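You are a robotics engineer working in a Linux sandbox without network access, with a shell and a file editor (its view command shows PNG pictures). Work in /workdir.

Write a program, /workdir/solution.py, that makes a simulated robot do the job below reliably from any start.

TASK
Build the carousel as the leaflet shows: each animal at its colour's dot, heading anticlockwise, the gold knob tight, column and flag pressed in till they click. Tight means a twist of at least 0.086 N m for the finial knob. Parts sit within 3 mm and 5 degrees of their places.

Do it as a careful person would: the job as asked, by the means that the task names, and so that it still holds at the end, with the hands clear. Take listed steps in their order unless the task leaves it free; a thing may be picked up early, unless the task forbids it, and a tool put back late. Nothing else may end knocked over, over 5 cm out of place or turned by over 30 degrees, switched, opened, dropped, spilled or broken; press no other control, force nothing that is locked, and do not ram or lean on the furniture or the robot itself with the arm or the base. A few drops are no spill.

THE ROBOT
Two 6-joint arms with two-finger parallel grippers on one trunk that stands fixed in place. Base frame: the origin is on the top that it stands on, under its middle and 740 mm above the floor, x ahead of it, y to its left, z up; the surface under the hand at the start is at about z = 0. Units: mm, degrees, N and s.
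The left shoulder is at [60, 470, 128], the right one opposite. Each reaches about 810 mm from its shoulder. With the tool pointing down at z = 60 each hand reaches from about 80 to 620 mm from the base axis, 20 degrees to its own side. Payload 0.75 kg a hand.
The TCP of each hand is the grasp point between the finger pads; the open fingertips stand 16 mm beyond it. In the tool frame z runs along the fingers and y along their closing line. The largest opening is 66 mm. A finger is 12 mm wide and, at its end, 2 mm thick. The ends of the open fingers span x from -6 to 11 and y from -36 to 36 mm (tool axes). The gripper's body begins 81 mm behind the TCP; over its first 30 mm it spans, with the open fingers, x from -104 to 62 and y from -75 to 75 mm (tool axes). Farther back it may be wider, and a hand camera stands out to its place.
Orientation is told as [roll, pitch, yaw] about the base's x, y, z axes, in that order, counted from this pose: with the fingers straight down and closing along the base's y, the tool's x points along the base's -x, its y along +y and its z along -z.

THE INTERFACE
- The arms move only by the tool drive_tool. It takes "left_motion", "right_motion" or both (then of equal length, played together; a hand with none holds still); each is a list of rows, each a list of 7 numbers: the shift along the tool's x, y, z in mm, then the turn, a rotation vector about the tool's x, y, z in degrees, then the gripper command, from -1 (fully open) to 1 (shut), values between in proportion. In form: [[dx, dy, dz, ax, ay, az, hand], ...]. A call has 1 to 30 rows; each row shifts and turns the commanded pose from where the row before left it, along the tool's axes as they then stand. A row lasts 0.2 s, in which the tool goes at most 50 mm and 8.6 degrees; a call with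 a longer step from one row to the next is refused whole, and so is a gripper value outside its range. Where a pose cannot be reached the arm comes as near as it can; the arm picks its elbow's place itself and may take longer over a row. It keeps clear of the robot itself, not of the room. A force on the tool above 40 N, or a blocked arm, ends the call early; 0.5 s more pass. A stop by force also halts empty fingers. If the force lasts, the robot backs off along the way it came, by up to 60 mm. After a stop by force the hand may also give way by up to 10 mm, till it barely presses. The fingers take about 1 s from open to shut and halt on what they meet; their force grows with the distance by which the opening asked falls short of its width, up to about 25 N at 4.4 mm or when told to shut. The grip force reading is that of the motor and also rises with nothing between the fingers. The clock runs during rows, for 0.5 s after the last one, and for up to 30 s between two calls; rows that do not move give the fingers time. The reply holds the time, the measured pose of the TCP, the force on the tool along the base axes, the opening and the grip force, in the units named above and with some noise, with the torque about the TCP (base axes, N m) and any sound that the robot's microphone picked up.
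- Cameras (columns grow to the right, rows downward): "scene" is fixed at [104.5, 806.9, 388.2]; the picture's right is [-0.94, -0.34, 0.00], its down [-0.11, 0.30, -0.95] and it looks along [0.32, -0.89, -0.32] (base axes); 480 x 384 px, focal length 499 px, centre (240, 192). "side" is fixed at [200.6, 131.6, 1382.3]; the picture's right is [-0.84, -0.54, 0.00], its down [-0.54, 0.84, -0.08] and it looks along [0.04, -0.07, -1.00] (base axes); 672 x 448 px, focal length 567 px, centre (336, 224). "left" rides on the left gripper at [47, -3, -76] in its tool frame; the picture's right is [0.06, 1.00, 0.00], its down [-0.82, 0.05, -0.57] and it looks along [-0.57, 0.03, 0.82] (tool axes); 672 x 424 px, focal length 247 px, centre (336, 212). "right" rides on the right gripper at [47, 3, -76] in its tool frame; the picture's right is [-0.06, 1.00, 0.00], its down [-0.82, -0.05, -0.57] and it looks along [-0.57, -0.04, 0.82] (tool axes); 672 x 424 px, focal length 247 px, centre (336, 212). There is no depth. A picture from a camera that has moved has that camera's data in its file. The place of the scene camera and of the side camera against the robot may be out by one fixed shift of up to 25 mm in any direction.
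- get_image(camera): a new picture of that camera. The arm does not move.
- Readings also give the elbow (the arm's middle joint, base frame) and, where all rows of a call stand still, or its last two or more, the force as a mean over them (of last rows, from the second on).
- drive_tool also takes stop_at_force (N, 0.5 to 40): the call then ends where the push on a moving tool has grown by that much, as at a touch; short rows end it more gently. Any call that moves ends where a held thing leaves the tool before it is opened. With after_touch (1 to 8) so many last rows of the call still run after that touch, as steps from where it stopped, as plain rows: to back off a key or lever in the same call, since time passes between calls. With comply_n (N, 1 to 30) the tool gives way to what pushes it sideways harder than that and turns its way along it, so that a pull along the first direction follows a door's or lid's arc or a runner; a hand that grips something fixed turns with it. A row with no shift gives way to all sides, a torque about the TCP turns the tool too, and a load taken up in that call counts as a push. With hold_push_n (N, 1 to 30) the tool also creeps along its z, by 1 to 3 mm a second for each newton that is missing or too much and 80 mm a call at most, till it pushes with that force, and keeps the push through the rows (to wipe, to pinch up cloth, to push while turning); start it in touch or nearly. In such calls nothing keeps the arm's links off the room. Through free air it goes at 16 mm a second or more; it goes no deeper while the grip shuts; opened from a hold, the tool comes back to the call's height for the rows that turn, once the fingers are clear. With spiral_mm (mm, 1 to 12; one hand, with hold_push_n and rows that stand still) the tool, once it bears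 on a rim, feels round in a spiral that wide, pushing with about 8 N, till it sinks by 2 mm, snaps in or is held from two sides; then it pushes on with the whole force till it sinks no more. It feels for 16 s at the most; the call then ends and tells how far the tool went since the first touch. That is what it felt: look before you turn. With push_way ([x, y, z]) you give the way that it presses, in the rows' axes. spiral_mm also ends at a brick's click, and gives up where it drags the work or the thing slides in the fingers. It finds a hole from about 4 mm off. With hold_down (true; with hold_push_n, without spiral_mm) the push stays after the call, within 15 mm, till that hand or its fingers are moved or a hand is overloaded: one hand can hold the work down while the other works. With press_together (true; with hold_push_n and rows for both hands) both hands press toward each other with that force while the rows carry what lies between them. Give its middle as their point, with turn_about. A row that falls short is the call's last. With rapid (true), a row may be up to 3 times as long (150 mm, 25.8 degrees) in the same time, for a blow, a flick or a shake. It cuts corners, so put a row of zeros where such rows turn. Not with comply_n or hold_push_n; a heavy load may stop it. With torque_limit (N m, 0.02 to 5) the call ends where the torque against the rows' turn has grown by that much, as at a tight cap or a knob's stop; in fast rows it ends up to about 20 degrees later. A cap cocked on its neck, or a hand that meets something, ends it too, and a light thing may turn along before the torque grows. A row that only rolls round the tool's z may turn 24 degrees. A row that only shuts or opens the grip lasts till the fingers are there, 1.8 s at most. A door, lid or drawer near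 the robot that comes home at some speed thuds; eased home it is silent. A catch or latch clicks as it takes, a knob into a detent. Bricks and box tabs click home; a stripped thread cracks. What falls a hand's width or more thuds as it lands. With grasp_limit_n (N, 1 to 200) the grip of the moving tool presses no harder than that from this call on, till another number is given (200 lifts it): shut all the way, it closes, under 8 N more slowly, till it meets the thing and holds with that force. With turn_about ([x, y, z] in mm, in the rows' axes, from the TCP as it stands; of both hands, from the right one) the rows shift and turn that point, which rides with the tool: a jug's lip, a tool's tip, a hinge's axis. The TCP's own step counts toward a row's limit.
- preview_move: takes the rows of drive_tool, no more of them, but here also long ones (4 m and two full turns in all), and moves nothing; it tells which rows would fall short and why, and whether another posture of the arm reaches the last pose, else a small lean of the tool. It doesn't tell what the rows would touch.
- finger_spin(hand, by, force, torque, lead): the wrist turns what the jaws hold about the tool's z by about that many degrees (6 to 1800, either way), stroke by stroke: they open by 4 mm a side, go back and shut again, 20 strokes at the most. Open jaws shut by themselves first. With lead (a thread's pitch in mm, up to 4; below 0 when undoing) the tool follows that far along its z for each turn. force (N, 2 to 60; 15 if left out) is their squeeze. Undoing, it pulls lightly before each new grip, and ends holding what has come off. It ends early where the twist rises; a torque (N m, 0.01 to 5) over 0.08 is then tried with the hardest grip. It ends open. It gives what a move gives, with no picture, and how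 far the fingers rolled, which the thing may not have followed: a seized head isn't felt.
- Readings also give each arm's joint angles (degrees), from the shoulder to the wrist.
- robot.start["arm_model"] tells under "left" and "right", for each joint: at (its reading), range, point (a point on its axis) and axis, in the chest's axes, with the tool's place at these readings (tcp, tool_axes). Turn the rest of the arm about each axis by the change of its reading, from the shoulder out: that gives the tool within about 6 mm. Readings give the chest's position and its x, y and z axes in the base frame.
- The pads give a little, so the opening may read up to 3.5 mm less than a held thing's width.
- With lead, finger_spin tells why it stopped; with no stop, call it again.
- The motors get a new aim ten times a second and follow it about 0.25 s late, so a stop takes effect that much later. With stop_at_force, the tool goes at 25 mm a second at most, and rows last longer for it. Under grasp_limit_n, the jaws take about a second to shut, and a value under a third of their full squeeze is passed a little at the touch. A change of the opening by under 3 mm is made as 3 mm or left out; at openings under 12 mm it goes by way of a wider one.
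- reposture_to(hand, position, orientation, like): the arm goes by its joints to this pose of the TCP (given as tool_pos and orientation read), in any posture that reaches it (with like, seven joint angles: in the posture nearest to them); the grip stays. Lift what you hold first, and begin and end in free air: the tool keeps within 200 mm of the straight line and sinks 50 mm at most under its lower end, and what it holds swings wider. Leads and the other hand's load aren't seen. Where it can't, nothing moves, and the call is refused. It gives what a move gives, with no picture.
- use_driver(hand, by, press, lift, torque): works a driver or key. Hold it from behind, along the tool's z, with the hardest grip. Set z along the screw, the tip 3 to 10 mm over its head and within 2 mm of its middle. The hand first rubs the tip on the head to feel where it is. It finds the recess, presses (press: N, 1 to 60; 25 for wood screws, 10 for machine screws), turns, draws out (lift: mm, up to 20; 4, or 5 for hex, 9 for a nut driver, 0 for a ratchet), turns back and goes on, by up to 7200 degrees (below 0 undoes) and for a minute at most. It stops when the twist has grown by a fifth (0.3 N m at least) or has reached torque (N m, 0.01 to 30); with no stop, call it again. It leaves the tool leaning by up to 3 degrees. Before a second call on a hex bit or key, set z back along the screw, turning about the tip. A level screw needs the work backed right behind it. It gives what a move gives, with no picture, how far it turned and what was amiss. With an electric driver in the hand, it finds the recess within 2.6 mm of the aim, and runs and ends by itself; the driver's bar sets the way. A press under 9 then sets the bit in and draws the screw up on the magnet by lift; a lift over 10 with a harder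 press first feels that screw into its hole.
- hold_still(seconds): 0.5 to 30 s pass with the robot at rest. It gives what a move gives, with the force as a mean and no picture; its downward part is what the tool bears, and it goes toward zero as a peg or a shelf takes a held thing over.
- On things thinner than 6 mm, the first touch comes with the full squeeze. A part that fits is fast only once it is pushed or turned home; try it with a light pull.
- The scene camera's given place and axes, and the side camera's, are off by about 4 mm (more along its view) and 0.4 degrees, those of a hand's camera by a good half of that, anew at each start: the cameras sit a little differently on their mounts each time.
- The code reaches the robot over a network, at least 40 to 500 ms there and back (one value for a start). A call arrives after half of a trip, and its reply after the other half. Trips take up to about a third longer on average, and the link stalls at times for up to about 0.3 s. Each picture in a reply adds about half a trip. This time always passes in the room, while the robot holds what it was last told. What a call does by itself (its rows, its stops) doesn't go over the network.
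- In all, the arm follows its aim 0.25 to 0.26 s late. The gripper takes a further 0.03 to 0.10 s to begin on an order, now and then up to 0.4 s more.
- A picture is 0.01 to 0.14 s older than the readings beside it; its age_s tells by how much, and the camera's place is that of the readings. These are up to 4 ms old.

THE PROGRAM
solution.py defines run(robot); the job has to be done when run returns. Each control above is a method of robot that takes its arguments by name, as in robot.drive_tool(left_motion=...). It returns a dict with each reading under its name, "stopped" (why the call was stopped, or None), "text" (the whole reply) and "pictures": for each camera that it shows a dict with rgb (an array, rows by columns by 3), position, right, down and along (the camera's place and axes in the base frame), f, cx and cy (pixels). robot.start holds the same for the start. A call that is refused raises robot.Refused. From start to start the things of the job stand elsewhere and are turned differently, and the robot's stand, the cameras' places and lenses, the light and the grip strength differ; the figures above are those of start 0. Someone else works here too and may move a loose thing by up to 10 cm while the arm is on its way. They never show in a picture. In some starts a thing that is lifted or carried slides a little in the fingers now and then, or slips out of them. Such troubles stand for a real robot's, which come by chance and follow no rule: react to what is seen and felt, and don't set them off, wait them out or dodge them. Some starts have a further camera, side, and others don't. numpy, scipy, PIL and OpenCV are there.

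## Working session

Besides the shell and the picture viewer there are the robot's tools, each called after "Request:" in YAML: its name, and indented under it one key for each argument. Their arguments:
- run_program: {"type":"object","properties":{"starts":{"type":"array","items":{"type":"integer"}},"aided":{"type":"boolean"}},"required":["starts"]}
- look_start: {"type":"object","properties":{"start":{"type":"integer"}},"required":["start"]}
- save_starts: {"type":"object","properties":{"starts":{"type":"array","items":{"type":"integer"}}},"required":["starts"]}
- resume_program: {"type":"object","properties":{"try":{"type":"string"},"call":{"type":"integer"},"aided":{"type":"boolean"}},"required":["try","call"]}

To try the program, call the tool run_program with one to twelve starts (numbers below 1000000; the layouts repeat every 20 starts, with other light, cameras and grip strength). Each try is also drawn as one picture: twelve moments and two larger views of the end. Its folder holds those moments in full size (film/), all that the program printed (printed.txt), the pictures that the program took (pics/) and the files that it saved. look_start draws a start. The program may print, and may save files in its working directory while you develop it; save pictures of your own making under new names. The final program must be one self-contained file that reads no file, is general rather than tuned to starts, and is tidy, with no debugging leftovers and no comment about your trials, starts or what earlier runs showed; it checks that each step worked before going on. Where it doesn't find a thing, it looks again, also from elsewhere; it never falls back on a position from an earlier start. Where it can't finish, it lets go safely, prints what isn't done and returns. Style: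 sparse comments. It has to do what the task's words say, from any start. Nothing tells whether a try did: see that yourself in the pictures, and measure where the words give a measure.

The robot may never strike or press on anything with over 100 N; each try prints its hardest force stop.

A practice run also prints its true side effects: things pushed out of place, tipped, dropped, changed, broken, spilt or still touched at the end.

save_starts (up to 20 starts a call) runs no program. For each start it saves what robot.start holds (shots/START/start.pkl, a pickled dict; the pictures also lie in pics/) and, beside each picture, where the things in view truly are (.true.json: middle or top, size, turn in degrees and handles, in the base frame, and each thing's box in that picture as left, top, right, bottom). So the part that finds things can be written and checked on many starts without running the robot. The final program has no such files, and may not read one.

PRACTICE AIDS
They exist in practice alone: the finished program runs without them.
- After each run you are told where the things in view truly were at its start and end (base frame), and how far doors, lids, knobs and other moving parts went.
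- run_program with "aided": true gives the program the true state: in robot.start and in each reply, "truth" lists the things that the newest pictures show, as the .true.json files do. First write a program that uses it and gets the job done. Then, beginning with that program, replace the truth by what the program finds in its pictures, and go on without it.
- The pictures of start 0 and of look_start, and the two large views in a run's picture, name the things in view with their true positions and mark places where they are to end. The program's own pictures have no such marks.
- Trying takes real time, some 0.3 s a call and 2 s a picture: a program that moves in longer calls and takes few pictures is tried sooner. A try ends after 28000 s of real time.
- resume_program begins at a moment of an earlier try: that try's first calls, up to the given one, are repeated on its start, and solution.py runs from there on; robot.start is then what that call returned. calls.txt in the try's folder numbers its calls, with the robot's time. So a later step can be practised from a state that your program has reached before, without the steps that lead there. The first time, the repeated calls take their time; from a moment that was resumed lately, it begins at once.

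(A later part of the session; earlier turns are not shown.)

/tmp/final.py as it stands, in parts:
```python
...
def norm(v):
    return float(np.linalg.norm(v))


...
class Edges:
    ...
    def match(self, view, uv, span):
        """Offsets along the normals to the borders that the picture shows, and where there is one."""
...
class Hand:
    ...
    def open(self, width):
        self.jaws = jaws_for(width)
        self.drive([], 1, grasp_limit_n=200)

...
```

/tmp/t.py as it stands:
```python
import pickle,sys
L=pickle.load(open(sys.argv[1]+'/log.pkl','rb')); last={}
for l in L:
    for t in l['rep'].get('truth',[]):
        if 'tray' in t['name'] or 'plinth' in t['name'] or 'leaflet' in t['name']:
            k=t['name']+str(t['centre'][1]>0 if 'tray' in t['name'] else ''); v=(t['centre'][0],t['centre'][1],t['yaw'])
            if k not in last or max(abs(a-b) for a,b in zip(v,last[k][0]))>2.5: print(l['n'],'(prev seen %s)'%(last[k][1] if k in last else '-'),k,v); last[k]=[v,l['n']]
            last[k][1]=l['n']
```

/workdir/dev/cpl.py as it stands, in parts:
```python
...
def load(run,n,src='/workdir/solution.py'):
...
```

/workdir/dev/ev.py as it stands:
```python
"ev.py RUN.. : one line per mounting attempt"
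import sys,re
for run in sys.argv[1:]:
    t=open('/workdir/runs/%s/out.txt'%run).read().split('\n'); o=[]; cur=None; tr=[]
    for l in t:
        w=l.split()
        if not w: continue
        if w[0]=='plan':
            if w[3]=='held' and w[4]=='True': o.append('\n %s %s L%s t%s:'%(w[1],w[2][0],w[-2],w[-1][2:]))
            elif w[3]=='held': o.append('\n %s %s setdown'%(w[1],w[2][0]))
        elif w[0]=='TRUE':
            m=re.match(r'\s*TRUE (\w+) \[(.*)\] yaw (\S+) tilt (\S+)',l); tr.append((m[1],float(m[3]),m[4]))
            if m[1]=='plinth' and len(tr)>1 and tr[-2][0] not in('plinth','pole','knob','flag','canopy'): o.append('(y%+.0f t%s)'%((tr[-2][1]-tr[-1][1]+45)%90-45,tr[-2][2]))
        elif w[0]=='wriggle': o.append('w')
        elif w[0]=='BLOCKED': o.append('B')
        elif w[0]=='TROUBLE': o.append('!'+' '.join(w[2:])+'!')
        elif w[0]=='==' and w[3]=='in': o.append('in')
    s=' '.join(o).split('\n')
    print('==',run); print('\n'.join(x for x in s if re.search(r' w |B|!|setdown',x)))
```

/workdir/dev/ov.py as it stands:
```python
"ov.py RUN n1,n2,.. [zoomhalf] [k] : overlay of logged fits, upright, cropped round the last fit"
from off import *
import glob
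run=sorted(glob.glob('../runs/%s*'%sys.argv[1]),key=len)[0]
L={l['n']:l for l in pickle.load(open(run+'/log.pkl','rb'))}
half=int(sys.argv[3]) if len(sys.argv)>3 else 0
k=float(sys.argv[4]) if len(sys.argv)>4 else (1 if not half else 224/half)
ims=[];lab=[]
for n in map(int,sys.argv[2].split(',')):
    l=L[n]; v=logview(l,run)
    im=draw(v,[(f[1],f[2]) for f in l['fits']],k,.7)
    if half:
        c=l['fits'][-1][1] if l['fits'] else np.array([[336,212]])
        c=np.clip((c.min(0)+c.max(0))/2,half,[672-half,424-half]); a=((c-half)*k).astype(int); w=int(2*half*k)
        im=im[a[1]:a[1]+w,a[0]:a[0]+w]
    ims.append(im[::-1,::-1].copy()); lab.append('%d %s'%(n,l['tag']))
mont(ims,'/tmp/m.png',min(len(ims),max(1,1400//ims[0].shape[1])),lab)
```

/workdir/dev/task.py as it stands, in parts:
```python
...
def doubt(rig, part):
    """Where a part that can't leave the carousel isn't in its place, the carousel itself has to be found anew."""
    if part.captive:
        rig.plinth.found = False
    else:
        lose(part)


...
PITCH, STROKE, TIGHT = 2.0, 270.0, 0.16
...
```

```bash
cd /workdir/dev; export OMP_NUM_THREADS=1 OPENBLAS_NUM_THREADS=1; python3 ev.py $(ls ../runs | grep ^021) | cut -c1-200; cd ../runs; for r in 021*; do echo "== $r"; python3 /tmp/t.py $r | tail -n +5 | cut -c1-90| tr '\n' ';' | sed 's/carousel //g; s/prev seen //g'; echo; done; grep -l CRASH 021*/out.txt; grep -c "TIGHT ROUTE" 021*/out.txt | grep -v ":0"
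```

```text
== 021_start161
 column r L16 t136: (y+0 t0) w in 
 tiger l L42 t227: (y+0 t1) w w w B (y+0 t0) w in 
 elephant l L41 t344: (y+0 t0) w in 
 turtle l L29 t441: (y+0 t0) w in 
 tapir l L22 t535: (y+0 t1) w in 
 pole l L20 t880: w in 
 flag r setdown 
== 021_start162
 tiger l L37 t190: (y+0 t0) w w in 
 elephant l L36 t280: (y+0 t1) w in 
 turtle l L28 t362: (y+0 t0) w in 
 tapir l L21 t439: (y+1 t2) w w w B (y+1 t1) w w in 
== 021_start163
 column r setdown 
 pole l L21 t545: w w in 
 pole l L21 t609: w w w in 
 knob r setdown 
== 021_start165
 column r L15 t119: (y-4 t0) w w w B (y-5 t1) w w w in 
 elephant l setdown 
 tapir l L40 t443: (y+0 t2) w in 
 canopy r setdown 
 knob r L20 t1001: w in 
 flag r setdown 
== 021_start168
 tapir l L30 t195: (y+0 t1) w in 
 turtle l L40 t365: (y+0 t0) w in 
 tiger l L41 t443: (y+0 t0) w w in 
 pole r L17 t591: in !pole is not where it was! 
 pole l L20 t822: w in 
 knob r L19 t1020: in !canopy is still turned! 
== 021_start169
 elephant l setdown 
 tapir l L20 t365: (y-1 t1) w in 
 turtle l L29 t507: (y+1 t1) w in 
 knob r L19 t957: w in 
 flag r setdown 
== 021_start170
 column r L5 t119: (y+0 t0) w in 
== 021_start173
 turtle l setdown 
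 turtle r L39 t362: (y+0 t0) w w w B (y+0 t1) w in 
 tapir l L33 t495: (y-1 t1) w in 
 elephant l L29 t697: (y+0 t3) w w w B (y+0 t3) w w w B (y+0 t3) w w w B !elephant does not go in! 
 elephant l L30 t820: (y+1 t1) w w w B (y+0 t1) w w in 
 knob r L9 t1444: in !canopy is still turned! 
 flag r L17 t1941: w in
== 021_start174
 tapir l L32 t213: (y+0 t1) w in 
 tiger l L17 t459: (y+0 t1) w w in 
 pole l L20 t792: w w in 
 flag r L28 t1317: w in
== 021_start176
 turtle l L40 t204: (y+0 t0) w in 
 tapir l L40 t302: (y+0 t1) w in 
 tiger l L20 t376: (y+0 t1) w in 
 elephant l L28 t456: (y-1 t1) w w w B (y+0 t1) w in 
 pole l L20 t638: w w w B in 
 flag r L20 t1314: !flag is not held as it seemed! 
 flag r L18 t1356: !flag is not held as it seemed! 
 flag r setdown 
 flag r L20 t1452: w in
== 021_start178
 pole l L19 t532: w in 
== 021_start179
 elephant l L21 t402: (y+1 t1) w w in 
 tapir l L27 t499: (y+0 t1) w w w B (y+1 t1) w w w B (y+0 t2) w w w B !tapir does not go in! 
 tapir l L28 t616: (y+0 t1) w w w B (y+0 t1) w w w B (y+1 t2) w w w B !tapir does not go in! 
 tapir l L28 t725: (y+1 t2) w w w in 
 canopy r L19 t1165: in !canopy is still turned! !canopy is still turned! 
== 021_start161
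220 (198) plinth (323.0, 44.0, -22.0);342 (309) plinth (326.0, 43.0, -22.0);
== 021_start162
229 (190) plinth (364.0, 24.0, -28.0);738 (699) plinth (365.0, 21.0, -27.0);820 (797) plinth (361.0, 18.0, -29.0);853 (822) plinth (358.0, 18.0, -30.0);
== 021_start163

== 021_start165
668 (625) plinth (253.0, 75.0, -15.0);801 (777) plinth (252.0, 78.0, -17.0);
== 021_start168
327 (307) plinth (356.0, 12.0, 86.0);746 (726) plinth (355.0, 9.0, 86.0);980 (957) plinth (362.0, -2.0, 86.0);
== 021_start169
237 (202) plinth (337.0, 34.0, 35.0);649 (626) plinth (335.0, 30.0, 36.0);786 (767) plinth (334.0, 33.0, 36.0);
== 021_start170
685 (663) plinth (249.0, -55.0, -16.0);
== 021_start173
401 (382) plinth (322.0, -40.0, -176.0);
== 021_start174
713 (690) plinth (345.0, 40.0, 151.0);
== 021_start176
163 (127) plinth (322.0, 0.0, -164.0);339 (317) plinth (322.0, -3.0, -163.0);718 (698) plinth (324.0, -8.0, -165.0);829 (806) plinth (335.0, -14.0, -166.0);
== 021_start178
742 (717) plinth (321.0, 33.0, -17.0);
== 021_start179
217 (180) plinth (276.0, 30.0, -79.0);473 (450) plinth (279.0, 27.0, -79.0);
```

```bash
cd /workdir/runs; n=$(grep -n "plan flag" 021_start176/out.txt | head -1 | cut -d: -f1); sed -n "$n,\$p" 021_start176/out.txt | cut -c1-130 | grep -v "^   \. \|plinth True" | head -90; n=$(grep -n "pole is not where" 021_start168/out.txt | head -1 | cut -d: -f1);  sed -n "$((n-22)),$((n+14))p" 021_start168/out.txt | cut -c1-130
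```

```text
plan flag right fetch True [336.79 -10.11 181.37] lean 20 t=1297
     see #860 r flag True 107 0.53 [ 0.14  0.01 -0.19] [ 0.01  0.13 -0.08] chi 1 
     see #862 r flag True 109 0.67 [-0.01  0.    0.04] [-0.03  0.01 -0.61] chi 2 
   miss [ 0.34 -0.17 -0.11]
   opening 3.4
plan flag right held True [336.8  -10.1  181.37] lean 20 t=1314
     see #871 r flag True 54 0.56 [ 4.84 10.09  8.94] [ 32.48 -18.48  -0.1 ] chi 23 
   #874 ['right hand out of reach, approached as far as the arm can: row 7 (row 7: joint 5 at its end (1 is at the shoulder); shor
     see #876 l flag False 43 0.14 [0. 0. 0.] [0. 0. 0.] chi -1 
     see #877 r flag True 57 0.56 [-0.1  -0.14  2.8 ] [ 0.46 -0.05  0.29] chi 3 
   misfit [-21.89 -40.14 -18.32] [ 5.64 -2.97  0.02]
   #878 ['right hand out of reach, approached as far as the arm can: row 8 (row 8: joint 5 at its end (1 is at the shoulder); shor
   #880 ['right hand out of reach, approached as far as the arm can: row 2 (row 2: joint 5 at its end (1 is at the shoulder); shor
   #882 ['right hand out of reach, approached as far as the arm can: row 2 (row 2: joint 5 at its end (1 is at the shoulder); shor
   #884 ['right hand out of reach, approached as far as the arm can: row 2 (row 2: joint 5 at its end (1 is at the shoulder); shor
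TROUBLE the flag is not held as it seemed
plan flag right held True [336.82 -10.09 181.41] lean 18 t=1356
     see #889 r flag True 49 0.69 [ 0.62 -0.11  1.95] [ 0.19 -1.3  -0.23] chi 1 
     see #892 l knob True 79 0.51 [0. 0. 0.] [0. 0. 0.] chi 52 gain -0.37
     see #892 l flag True 48 0.56 [3.3  0.45 4.85] [  3.09 -20.81  -3.35] chi 253 gain 0.15
   misfit [ 1.55  2.02 23.62] [  2.41 -20.82   0.03]
TROUBLE the flag is not held as it seemed
plan flag right held False [ 237.59 -322.66    3.27] lean 6 t=1385
     see #911 r flag True 115 0.79 [ 0.56 -0.82 -0.02] [-0.2  -0.03  5.83] chi 7 
plan flag right fetch True [337.04  -9.69 181.43] lean 20 t=1440
     see #914 r flag True 103 0.99 [-0.13 -0.06  0.09] [ 0.01 -0.07  0.04] chi 1 
     see #916 r flag True 126 0.97 [ 0.   -0.02  0.04] [ 0.02 -0.05  0.1 ] chi 1 
   miss [-0.72  0.17  0.58]
   opening 3.4
plan flag right held True [337.05  -9.69 181.34] lean 20 t=1452
     see #927 l flag True 33 0.7 [-0.35 -0.72  1.09] [-1.31  1.99 -0.02] chi 0 
   misfit [-1.37  0.41 17.82] [-1.58  2.39 -0.01]
     see #930 l flag True 36 0.56 [ 0.03 -0.43 -0.15] [-0.5  -0.05  0.02] chi 1 
   misfit [ 1.13 -0.23 12.98] [-0.6   0.12 -0.  ]
== checkpoint 931 hover flag t=1473 real 2649
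   TRUE flag [327.0, -15.0, 218.0] yaw -168.0 tilt 2
   TRUE plinth [335.0, -14.0, 20.0] yaw -166.0 tilt 0
   wriggle 1.0
== checkpoint 947 in flag t=1490 real 2687
   p   1.4 [0.38 0.78] [-0.3   0.41 -0.41] [3.5 6.7 8. ]
   p   1.5 [0.38 0.87] [-0.39  0.39 -0.44] [1.7 4.7 7.2]
   p   0.9 [-0.13  0.87] [-0.41  0.48 -0.24] [1.2 1.1 5.9]
   p   0.9 [-0.03  0.99] [-0.41  0.47 -0.15] [1.8 4.3 8.5]
   p   0.8 [0.17 1.31] [-0.3   0.4  -0.11] [-1.7 -2.1  5.4]
   p   0.7 [0.38 1.41] [-0.27  0.3  -0.21] [ 0.3 -0.7  8.3]
   p   0.4 [0.79 1.53] [-0.16  0.23 -0.17] [-0.6 -4.   6.4]
   #954 ['heard: snap']
   P   0.0 [-1.1 -4.   9.1]
   misfit [-0.03 -0.    0.21] [-0.05  0.03 -0.  ]
== checkpoint 959 done flag t=1501 real 2713
END t=1513 []
   .  -6.3 r  0.8 t -0.3 F 1.8
   .  -6.9 r -0.0 t -0.1 F 2.6
   .  -8.5 r  0.1 t  0.1 F 1.5
   .  -9.8 r -0.3 t  0.0 F 2.5
   . -11.1 r -0.3 t  0.1 F 2.7
   . -12.9 r -0.5 t  0.2 F 2.6
   . -14.2 r -0.4 t -0.1 F 3.2
   . -16.0 r -0.9 t  0.2 F 2.9
   . -17.1 r -1.4 t  0.2 F 9.1
== checkpoint 434 in pole t=640 real 1117
   P   0.9 [0.7 0.7 9.1]
     see #436 l plinth True 150 0.73 [0.06 0.21 0.  ] [ 0.   -0.01 -0.04] chi 1 
     see #437 r plinth True 112 0.57 [0.17 0.09 0.  ] [-0.   -0.    0.03] chi 0 
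     see #436 l pole True 49 0.9 [-2.84 -4.27 -0.39] [-3.14  2.15 -0.09] chi 1 
     see #437 r pole True 143 0.9 [0.82 1.21 0.2 ] [ 0.52 -0.37  0.04] chi 4 
   misfit [-0.13 -0.04  1.34] [-1.31  0.34 -0.01]
     see #441 l plinth True 155 0.71 [-0.02  0.04  0.  ] [ 0.   -0.    0.01] chi 1 
     see #442 r plinth True 140 0.77 [-0.14  0.05 -0.  ] [ 0.    0.   -0.01] chi 4 
   misfit [-0.06  0.05  0.81] [-0.24 -0.46  0.  ]
== checkpoint 442 done pole t=646 real 1131
plan pole left fetch True [302.33 -37.5   21.77] lean 20 t=646
     see #446 l pole False 83 0.0 [0. 0. 0.] [0. 0. 0.] chi -1 
TROUBLE the pole is not where it was
     see #449 l plinth True 53 0.85 [-0.1  -0.04 -0.01] [-0.    0.    0.01] chi 1 
     see #449 l pole True 68 0.93 [ 0.14  0.02 -0.  ] [-0.02 -0.1  -6.  ] chi 2 
     see #449 l pole True 72 0.93 [0.1  0.03 0.08] [-0.04 -0.08  3.05] chi 2 
     spot #449 pole True [404.21 250.13  58.61] yaw -0 tilt 4 [(64, 0.91), (62, 0.0), (1, 0.0), (0, 0.0), (65, 0.23), (2, 0.0), (6
     see #451 l plinth True 35 0.83 [-0.03 -0.02 -0.  ] [-0.  0. -0.] chi 0 
     see #451 l pole True 70 0.87 [-2.41  1.15  4.02] [-0.11 -1.08 -3.92] chi 1 
     see #451 l pole True 71 0.92 [ 0.15 -0.04 -0.06] [-0.01 -0.07  0.52] chi 1 
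     see #451 l pole True 38 0.89 [-0.02  0.01  0.06] [-0.01 -0.03 -2.31] chi 0 
plan pole left fetch True [302.17 -37.62  21.78] lean 20 t=666
     see #454 l pole True 84 0.77 [ 0.02  0.05 -0.15] [ 0.1   0.03 -0.91] chi 1 
     see #456 l pole True 100 0.78 [ 0.03  0.09 -0.13] [ 0.16 -0.01 -1.06] chi 1 
   miss [ 0.14  0.49 -0.11]
   opening 8.8
     see #463 l pole True 117 0.72 [-0.05  0.8  -0.29] [0.69 0.62 0.  ] chi 1 
```

```bash
cd /workdir/runs; n=$(grep -n "plan tapir" 021_start179/out.txt | head -1 | cut -d: -f1); sed -n "$n,\$p" 021_start179/out.txt | cut -c1-130 | grep -v "plinth True\|TRUE plinth" | head -100
```

```text
plan tapir left fetch True [263.37  84.52  21.64] lean 25 t=472
     see #288 l tapir True 82 0.91 [ 0.19  0.01 -0.22] [0.08 0.01 0.64] chi 3 
     see #290 l tapir True 115 0.83 [-0.06  0.    0.07] [-0.02 -0.02  0.06] chi 1 
   miss [-0.01 -0.39  0.14]
   opening 13.0
     see #298 l tapir True 86 0.95 [-0.52 -1.43  0.66] [-2.07  0.73  0.22] chi 1 
plan tapir left held True [263.39  84.54  21.64] lean 27 t=499
     see #300 l tapir True 72 0.92 [-1.81 -0.77 -3.31] [-1.21  2.82 -0.15] chi 10 
     see #303 r tapir True 92 0.87 [ 0.8   1.05 -1.56] [ 1.25 -1.96 -0.32] chi 8 
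     see #304 l tapir True 83 0.81 [ 0.03 -0.04 -0.01] [-0.04 -0.02  0.04] chi 0 
   misfit [ 2.61  0.34 31.52] [ 0.88 -2.05 -0.44]
     see #306 r tapir True 85 0.84 [ 0.06  0.08 -0.31] [ 0.07  0.02 -0.01] chi 4 
     see #307 l tapir True 82 0.8 [ 0.02 -0.03 -0.  ] [-0.03 -0.02  0.02] chi 0 
   misfit [ 2.07  0.24 25.48] [ 0.07 -0.24 -0.23]
== checkpoint 307 hover tapir t=522 real 884
   TRUE tapir [264.0, 83.0, 79.0] yaw -169.0 tilt 1
   .   7.5 r -0.8 t -1.9 F -0.6
   .   7.5 r -0.2 t -0.8 F -0.6
   .   6.1 r  0.3 t -0.7 F -0.1
   .   6.0 r  0.2 t -0.5 F 0.3
   .   5.9 r -0.2 t -0.2 F -0.1
   .   6.0 r -0.7 t  0.1 F 0.2
   .   4.7 r -0.7 t -0.1 F 0.0
   .   3.8 r  0.0 t -0.4 F 1.1
   .   3.0 r  0.3 t -0.3 F 1.0
   .   2.8 r  0.1 t -0.2 F 1.1
   .   2.6 r -0.3 t -0.0 F 1.2
   .   1.8 r -0.3 t  0.1 F 0.9
   .   1.5 r -0.4 t  0.2 F 1.3
   .   1.4 r -0.9 t  0.5 F 1.3
   .   0.5 r -0.7 t  0.3 F 0.9
   .  -0.4 r -0.2 t  0.5 F 6.7
   wriggle 1.0
   .  -0.4 r -1.0 t  0.3 F 10.1
   wriggle 1.4
   .  -0.6 r -1.0 t -0.0 F 4.1
   .  -0.6 r -1.0 t -0.1 F 7.1
   wriggle 1.8
   .  -1.4 r -2.1 t -1.1 F 8.2
   BLOCKED
     see #329 r tapir True 90 0.82 [0.16 1.47 0.64] [ 1.55 -0.3  -0.25] chi 7 
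     see #330 l tapir True 82 0.89 [ 0.05 -0.02 -0.1 ] [-0.01 -0.06  0.03] chi 5 
   misfit [ 2.48  1.9  34.9 ] [ 1.48 -0.75 -0.02]
     see #332 r tapir True 84 0.83 [ 0.02  0.05 -0.07] [ 0.05 -0.05  0.01] chi 0 
     see #333 l tapir True 84 0.89 [ 0.05 -0.04 -0.05] [-0.01 -0.06  0.13] chi 7 
   misfit [ 1.27 -0.1  26.18] [ 0.06 -0.04  0.25]
== checkpoint 333 hover tapir t=556 real 948
   TRUE tapir [264.0, 83.0, 81.0] yaw -168.0 tilt 1
   .   8.2 r -0.7 t -1.1 F -0.1
   .   8.3 r -0.2 t -0.1 F 0.0
   .   8.2 r -0.8 t  0.1 F -0.1
   .   7.2 r -0.8 t  0.5 F 0.2
   .   5.6 r -0.1 t -0.0 F -0.1
   .   5.4 r -0.4 t  0.2 F 0.8
   .   3.7 r  0.7 t -0.1 F 0.4
   .   3.6 r  0.3 t -0.1 F 0.2
   .   3.5 r  0.1 t -0.2 F 1.1
   .   3.5 r -0.0 t -0.0 F 1.0
   .   2.2 r  0.1 t -0.2 F 1.0
   .   2.1 r -0.4 t -0.1 F 1.2
   .   1.9 r -0.8 t  0.4 F 1.9
   .   1.4 r -0.6 t  0.4 F 1.4
   .   0.4 r -0.4 t  0.1 F 1.5
   .   0.2 r -0.7 t  0.0 F 1.8
   .  -0.0 r -1.0 t -0.0 F 6.4
   wriggle 1.0
   .  -0.5 r -2.6 t -1.1 F 4.9
   .  -0.4 r -2.6 t -1.1 F 5.0
   .  -0.6 r -2.5 t -1.1 F 6.5
   wriggle 1.4
   .  -0.8 r -3.3 t -1.2 F 7.5
   wriggle 1.8
   .  -1.3 r -4.0 t -1.6 F 5.4
   BLOCKED
     see #357 r tapir True 88 0.83 [-0.84 -0.16  1.14] [-0.25  0.6   0.33] chi 2 
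     see #358 l tapir True 82 0.83 [ 0.12 -0.16  0.03] [-0.25 -0.07 -0.32] chi 3 
   misfit [ 0.25 -1.65 33.78] [-0.57  0.47  0.13]
     see #360 r tapir True 81 0.81 [ 0.07 -0.13  0.03] [-0.11 -0.07  0.06] chi 1 
     see #361 l tapir True 82 0.84 [ 0.05 -0.07  0.  ] [-0.1  -0.03 -0.1 ] chi 2 
   misfit [ 1.43 -0.09 26.  ] [-0.46 -0.06  0.1 ]
== checkpoint 361 hover tapir t=592 real 1019
   TRUE tapir [264.0, 82.0, 80.0] yaw -169.0 tilt 2
   .   8.0 r -0.7 t -1.2 F 1.0
   .   7.1 r  1.0 t -0.2 F 2.3
   .   6.3 r  0.9 t  0.1 F 1.8
   .   5.4 r  0.7 t  0.2 F 3.2
   .   3.8 r  0.3 t  0.6 F 1.6
   .   2.4 r  0.1 t  0.4 F 2.0
   .   1.1 r -0.3 t  0.4 F 2.8
   .  -0.1 r -0.5 t  0.3 F 6.3
   wriggle 1.0
   .  -0.1 r -2.6 t -1.0 F 4.8
   .  -0.2 r -2.5 t -1.1 F 8.9
   wriggle 1.4
   .  -0.6 r -3.4 t -1.1 F 9.1
   wriggle 1.8
   .  -1.0 r -4.1 t -1.4 F 7.4
   BLOCKED
TROUBLE the tapir does not go in
plan tapir left held True [263.14  84.28  21.65] lean 28 t=616
```

```bash
cd /workdir/dev; export OMP_NUM_THREADS=1 OPENBLAS_NUM_THREADS=1; python3 - <<'E'
import pickle,numpy as np
np.set_printoptions(suppress=True,precision=1)
L=pickle.load(open('/workdir/runs/021_start176/log.pkl','rb'))
for l in L:
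    if 860<=l['n']<=930:
        T=l.get('things',{}).get('flag')
        print(l['n'],[(t['centre'],t['yaw'],t['tilt']) for t in l['rep']['truth'] if 'flag' in t['name']], None if T is None else (T[:3,3],round(np.degrees(np.arccos(T[2,2])))))
E
python3 ov.py 021_start176 868,871,876,877,889,892 100; sed -n '/plan flag right fetch/,/TROUBLE/p' ../runs/021_start176/out.txt | head -12 | cut -c1-150
```

```text
860 [([232.0, -334.0, 28.0], -90.0, 0)] (array([ 237.6, -322.7,    3.2]), 0)
862 [([232.0, -334.0, 28.0], -90.0, 0)] (array([ 237.6, -322.7,    3.3]), 0)
868 [([232.0, -335.0, 68.0], -89.0, 1)] (array([ 236.7, -322.4,   43.3]), 0)
871 [([341.0, -7.0, 230.0], 59.0, 0)] (array([343.4,  -1.6, 202. ]), 37)
876 [([319.0, -43.0, 185.0], 59.0, 31)] (array([315. , -50.1, 160.3]), 6)
877 [([319.0, -42.0, 185.0], 59.0, 31)] (array([314.9, -50.2, 163.1]), 6)
889 [([321.0, -19.0, 220.0], -165.0, 36)] (array([338.9, -12.2, 201.7]), 1)
892 [([318.0, -16.0, 219.0], -166.0, 36)] (array([338.6,  -7.7, 205. ]), 21)
893 [([318.0, -16.0, 219.0], -166.0, 36)] (array([338.6,  -7.7, 205. ]), 21)
898 [([244.0, -317.0, 57.0], 33.0, 15)] (array([ 238.9, -321.7,   49.7]), 0)
911 [([239.0, -321.0, 28.0], 36.0, 0)] (array([ 237.7, -323.5,    3.2]), 0)
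914 [([239.0, -321.0, 28.0], 36.0, 0)] (array([ 237.5, -323.5,    3.3]), 0)
916 [([239.0, -321.0, 28.0], 36.0, 0)] (array([ 237.5, -323.5,    3.4]), 0)
921 [([240.0, -322.0, 68.0], 35.0, 1)] (array([ 238.7, -324.8,   42.9]), 0)
924 [([326.0, -16.0, 230.0], -167.0, 1)] (array([336.9,  -9.8, 217. ]), 0)
927 [([325.0, -15.0, 224.0], -167.0, 1)] (array([335.5,  -9.3, 199.2]), 3)
928 [([325.0, -15.0, 224.0], -167.0, 1)] (array([335.5,  -9.3, 199.2]), 3)
930 [([327.0, -15.0, 218.0], -168.0, 2)] (array([338. , -10. , 194.4]), 1)
plan flag right fetch True [336.79 -10.11 181.37] lean 20 t=1297
     see #860 r flag True 107 0.53 [ 0.14  0.01 -0.19] [ 0.01  0.13 -0.08] chi 1 
     see #862 r flag True 109 0.67 [-0.01  0.    0.04] [-0.03  0.01 -0.61] chi 2 
   miss [ 0.34 -0.17 -0.11]
   opening 3.4
plan flag right held True [336.8  -10.1  181.37] lean 20 t=1314
     see #871 r flag True 54 0.56 [ 4.84 10.09  8.94] [ 32.48 -18.48  -0.1 ] chi 23 
   #874 ['right hand out of reach, approached as far as the arm can: row 7 (row 7: joint 5 at its end (1 is at the shoulder); short by 5.0 mm and 3.0 
     see #876 l plinth True 37 0.68 [ 0.01 -0.02 -0.  ] [-0. -0. -0.] chi 0 
     see #876 l flag False 43 0.14 [0. 0. 0.] [0. 0. 0.] chi -1 
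     see #877 r flag True 57 0.56 [-0.1  -0.14  2.8 ] [ 0.46 -0.05  0.29] chi 3 
   misfit [-21.89 -40.14 -18.32] [ 5.64 -2.97  0.02]
```

```bash
cd /workdir/dev; export OMP_NUM_THREADS=1 OPENBLAS_NUM_THREADS=1; cat > big.py <<'E'
"big.py RUNDIR.. : pictures after which a believed pose was far from the truth"
import pickle,sys,re,numpy as np
np.set_printoptions(suppress=True,precision=0)
MID=dict(flag=23.6,pole=59,column=77.6,knob=12,canopy=20,tiger=33,elephant=33,turtle=29,tapir=32)
for run in sys.argv[1:]:
    L={l['n']:l for l in pickle.load(open(run+'/log.pkl','rb'))}
    for line in open(run+'/out.txt'):
        m=re.match(r'\s+see #(\d+) (\w) (\w+) True (\d+) (\S+) \[(.*?)\] \[(.*?)\] (.*)',line)
        if not m or m[3]=='plinth': continue
        d,a=np.array(m[6].split(),float),np.array(m[7].split(),float)
        if np.linalg.norm(a[:2])<7 : continue
        l=L[int(m[1])]; Ts=[T for k,T in l['things'].items() if k.startswith(m[3])]; T=max(Ts,key=lambda T:T[2,3]); c=T[:3,3]+MID[m[3]]*T[:3,2]
        tr=[t for t in l['rep'].get('truth',[]) if m[3] in t['name']]
        t=min(tr,key=lambda t:np.linalg.norm(t['centre']-c)) if tr else None
        print(run[-12:],m[1],m[2],m[3],m[4],m[5],'d%.0f a%.0f'%(np.linalg.norm(d),np.linalg.norm(a[:2])),m[8].strip(),'| tilt believed %.0f true %s'%(np.degrees(np.arccos(T[2,2])),t and t['tilt']),'dz %.0f'%(c[2]-t['centre'][2]) if t else '')
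E
python3 big.py ../runs/019* ../runs/02[01]*; grep -c "False" ../runs/021*/out.txt | tr '\n' ' '
```

```text
019_start111 277 r tapir 91 0.86 d5 a7 chi 16 | tilt believed 7 true 8 dz -0
019_start112 356 r elephant 36 0.94 d16 a21 chi 32 | tilt believed 22 true 22 dz 3
019_start120 178 l tapir 72 0.54 d8 a8 chi 28 | tilt believed 9 true 11 dz 2
019_start120 237 r tapir 99 0.78 d19 a19 chi 172 gain 0.40 | tilt believed 19 true 19 dz 0
019_start127 213 r tapir 81 0.84 d7 a8 chi 16 | tilt believed 8 true 9 dz 1
019_start127 330 r tapir 71 0.87 d12 a14 chi 15 | tilt believed 15 true 18 dz 2
019_start127 912 r pole 80 0.88 d8 a7 chi 15 | tilt believed 7 true 7 dz 1
019_start136 194 l tapir 73 0.85 d6 a8 chi 24 | tilt believed 8 true 2 dz -1
019_start136 197 r tapir 106 0.7 d6 a8 chi 30 | tilt believed 9 true 10 dz -1
019_start136 225 r tapir 93 0.65 d11 a12 chi 12 | tilt believed 14 true 16 dz 0
019_start139 360 r tapir 89 0.61 d8 a8 chi 268 gain 0.31 | tilt believed 8 true 7 dz -0
020_start112 652 l knob 35 0.6 d2 a10 chi 10 | tilt believed 9 true 0 dz -2
020_start112 653 r knob 76 0.83 d2 a8 chi 86 gain 0.19 | tilt believed 1 true 0 dz 0
020_start120 184 r tapir 77 0.75 d9 a8 chi 17 | tilt believed 8 true 8 dz -0
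020_start142 318 r tapir 59 0.88 d17 a13 chi 138 gain 0.76 | tilt believed 13 true 13 dz 0
020_start153 335 r pole 221 0.9 d18 a15 chi 55 gain 0.56 | tilt believed 15 true 14 dz -1
021_start173 217 r tapir 78 1.0 d8 a7 chi 19 | tilt believed 7 true 8 dz -0
021_start176 871 r flag 54 0.56 d14 a37 chi 23 | tilt believed 37 true 0 dz -9
021_start176 892 l flag 48 0.56 d6 a21 chi 253 gain 0.15 | tilt believed 21 true 36 dz 8
../runs/021_start161/out.txt:11 ../runs/021_start162/out.txt:13 ../runs/021_start163/out.txt:8 ../runs/021_start165/out.txt:16 ../runs/021_start168/out.txt:12 ../runs/021_start169/out.txt:14 ../runs/021_start170/out.txt:9 ../runs/021_start173/out.txt:10 ../runs/021_start174/out.txt:12 ../runs/021_start176/out.txt:14 ../runs/021_start178/out.txt:5 ../runs/021_start179/out.txt:7 
```

```bash
cd /workdir/runs; for r in 021*; do echo -n "$r: "; grep -E "canopy turned|stance|TRUE (canopy|plinth)|done (canopy|knob|flag)|TROUBLE.*(canopy|knob)" $r/out.txt | python3 -c "
import sys,re
o=[];c=None;last=None;started=False
for l in sys.stdin:
    w=l.split()
    if w[0]=='TRUE':
        y=float(w[-3])
        if w[1]=='canopy': c=y; 
        else: p=y
        if c is not None and last and last!=w[1]:
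            o.append('T%+.0f'%((c-p+45)%90-45)); last=None; continue
        last=w[1] if c is not None or w[1]=='plinth' else None
    elif w[0]=='canopy': o.append(w[-1]); last=None
    elif w[0]=='stance': o.append('['+w[1]+']'); last=None
    elif w[0]=='==': o.append('|'+w[4]+'|'); last=None
    else: o.append('!')
print(' '.join(o))"; done; cd ../dev; cat kn.py; python3 kn.py 021_start176 021_start168 021_start162| cut -c1-220
```

```text
021_start161: T+0 0.5 |canopy| [knob] T+0 T+0 T+0 T+0 T-1 |knob| 0.0 |canopy| |knob| |flag|
021_start162: T+0 -0.1 |canopy| [knob] T+0 T-1 T-1 T-1 T-1 |knob| -0.6 [knob] [canopy] -0.7 T+0 -0.6 |canopy| [knob] T-2 |knob| |flag|
021_start163: T-1 0.3 |canopy| [knob] T+1 T+1 T+1 T+1 T+0 |knob| -0.1 |canopy| |knob| |flag|
021_start165: T+0 0.3 |canopy| [knob] T+0 T+0 T+0 T+0 |knob| -0.3 |canopy| |knob| |flag|
021_start168: T+0 -2.9 [canopy] -2.9 T+1 1.1 |canopy| [knob] T+1 T+1 T+1 T+1 T+1 |knob| 1.5 [knob] [canopy] 1.6 T+3 3.5 ! [canopy] 3.4 T+1 1.7 |canopy| [knob] T+1 T+1 |knob| |flag|
021_start169: T-1 0.2 |canopy| [knob] T+0 T+0 T+0 T+0 T-1 |knob| -0.3 |canopy| |knob| |flag|
021_start170: T-1 -0.7 |canopy| [knob] T-1 T-1 T-1 T-1 T-2 |knob| -1.2 |canopy| |knob| |flag|
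021_start173: T+0 0.3 |canopy| [knob] T+0 T+0 T+0 T+1 T+0 |knob| -0.1 [knob] [canopy] -0.3 T-2 -2.1 ! [canopy] -2.3 T+0 -0.7 |canopy| [knob] T-1 |knob| |flag|
021_start174: T+0 0.2 |canopy| [knob] T+0 T+0 T+0 T+0 T-1 |knob| -0.7 |canopy| |knob| |flag|
021_start176: T+0 0.6 |canopy| [knob] T+0 T+1 T+1 T+1 T+0 T-1 |knob| -0.4 |canopy| |knob| |flag|
021_start178: T+0 1.4 |canopy| [knob] T+2 T+1 T+1 T+2 T+1 |knob| 1.1 |canopy| |knob| |flag|
021_start179: T+0 -2.3 [canopy] -2.4 T-3 -2.8 ! [canopy] -2.8 T-3 -2.4 ! [canopy] -2.4 T+1 0.3 |canopy| [knob] T+0 T+0 T+0 T+0 |knob| 0.5 |canopy| |knob| |flag|
"kn.py RUN.. : knob stage in brief"
import sys,re
for run in sys.argv[1:]:
    t=open('/workdir/runs/%s/out.txt'%run).read()
    if 'in knob' not in t: continue
    o=[]; last=''
    for l in t[t.index('in knob'):].split('\n'):
        w=l.split()
        if not w: continue
        if w[0]=='nudge': o.append('%s(%s)'%(w[3],w[-1]) if float(w[-1])<17 else w[3])
        elif w[0]=='roll' and w[1]=='False': o.append('[stop@%s]'%w[2])
        elif w[0]=='opening' and 'z' in w: o.append('| %s z%s'%(w[1],w[3]))
        elif w[0]=='TRUE' and w[1] in('plinth',): last=re.sub(r'\.0|tilt.*|TRUE plinth|, 20.0','',l.strip())
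        elif w[0] in('TROUBLE','stance'): o.append('<'+l.strip()+'>')
        elif w[0]=='canopy': o.append(l.strip())
        elif 'done knob' in l: o.append('DONE')
    print(run,' '.join(o),last)
021_start176 <stance knob left 6> | 22.2 z-0.6 | 22.6 z-0.4 | 19.8 z0.9 | 22.3 z-0.5 | 27.1 z-3.7 [stop@-42] 0.02(0.0) -0.00(0.0) 0.03(0.0) 0.01(0.0) | 22.1 z0.3 [stop@-129] 0.16 0.13 0.24 0.18 DONE canopy turned -0.4 DO
021_start168 <stance knob left 9> | 20.4 z1.0 | 23.5 z-1.1 | 23.5 z-1.5 | 27.2 z-4.6 | 23.5 z-0.5 [stop@-131] 0.11 0.12 0.13 0.24 0.26 DONE canopy turned 1.5 <stance knob left 8> | 22.1 z1.6 <stance canopy left 6> | 33.3
021_start162 <stance knob left 8> | 22.6 z-0.5 | 24.3 z-1.6 | 19.9 z0.7 | 26.6 z-3.1 | 20.1 z0.4 [stop@-58] 0.15 0.21 0.22 0.24 DONE canopy turned -0.6 <stance knob left 7> | 22.6 z1.2 <stance canopy left 5> | 31.3 z-0.9
```

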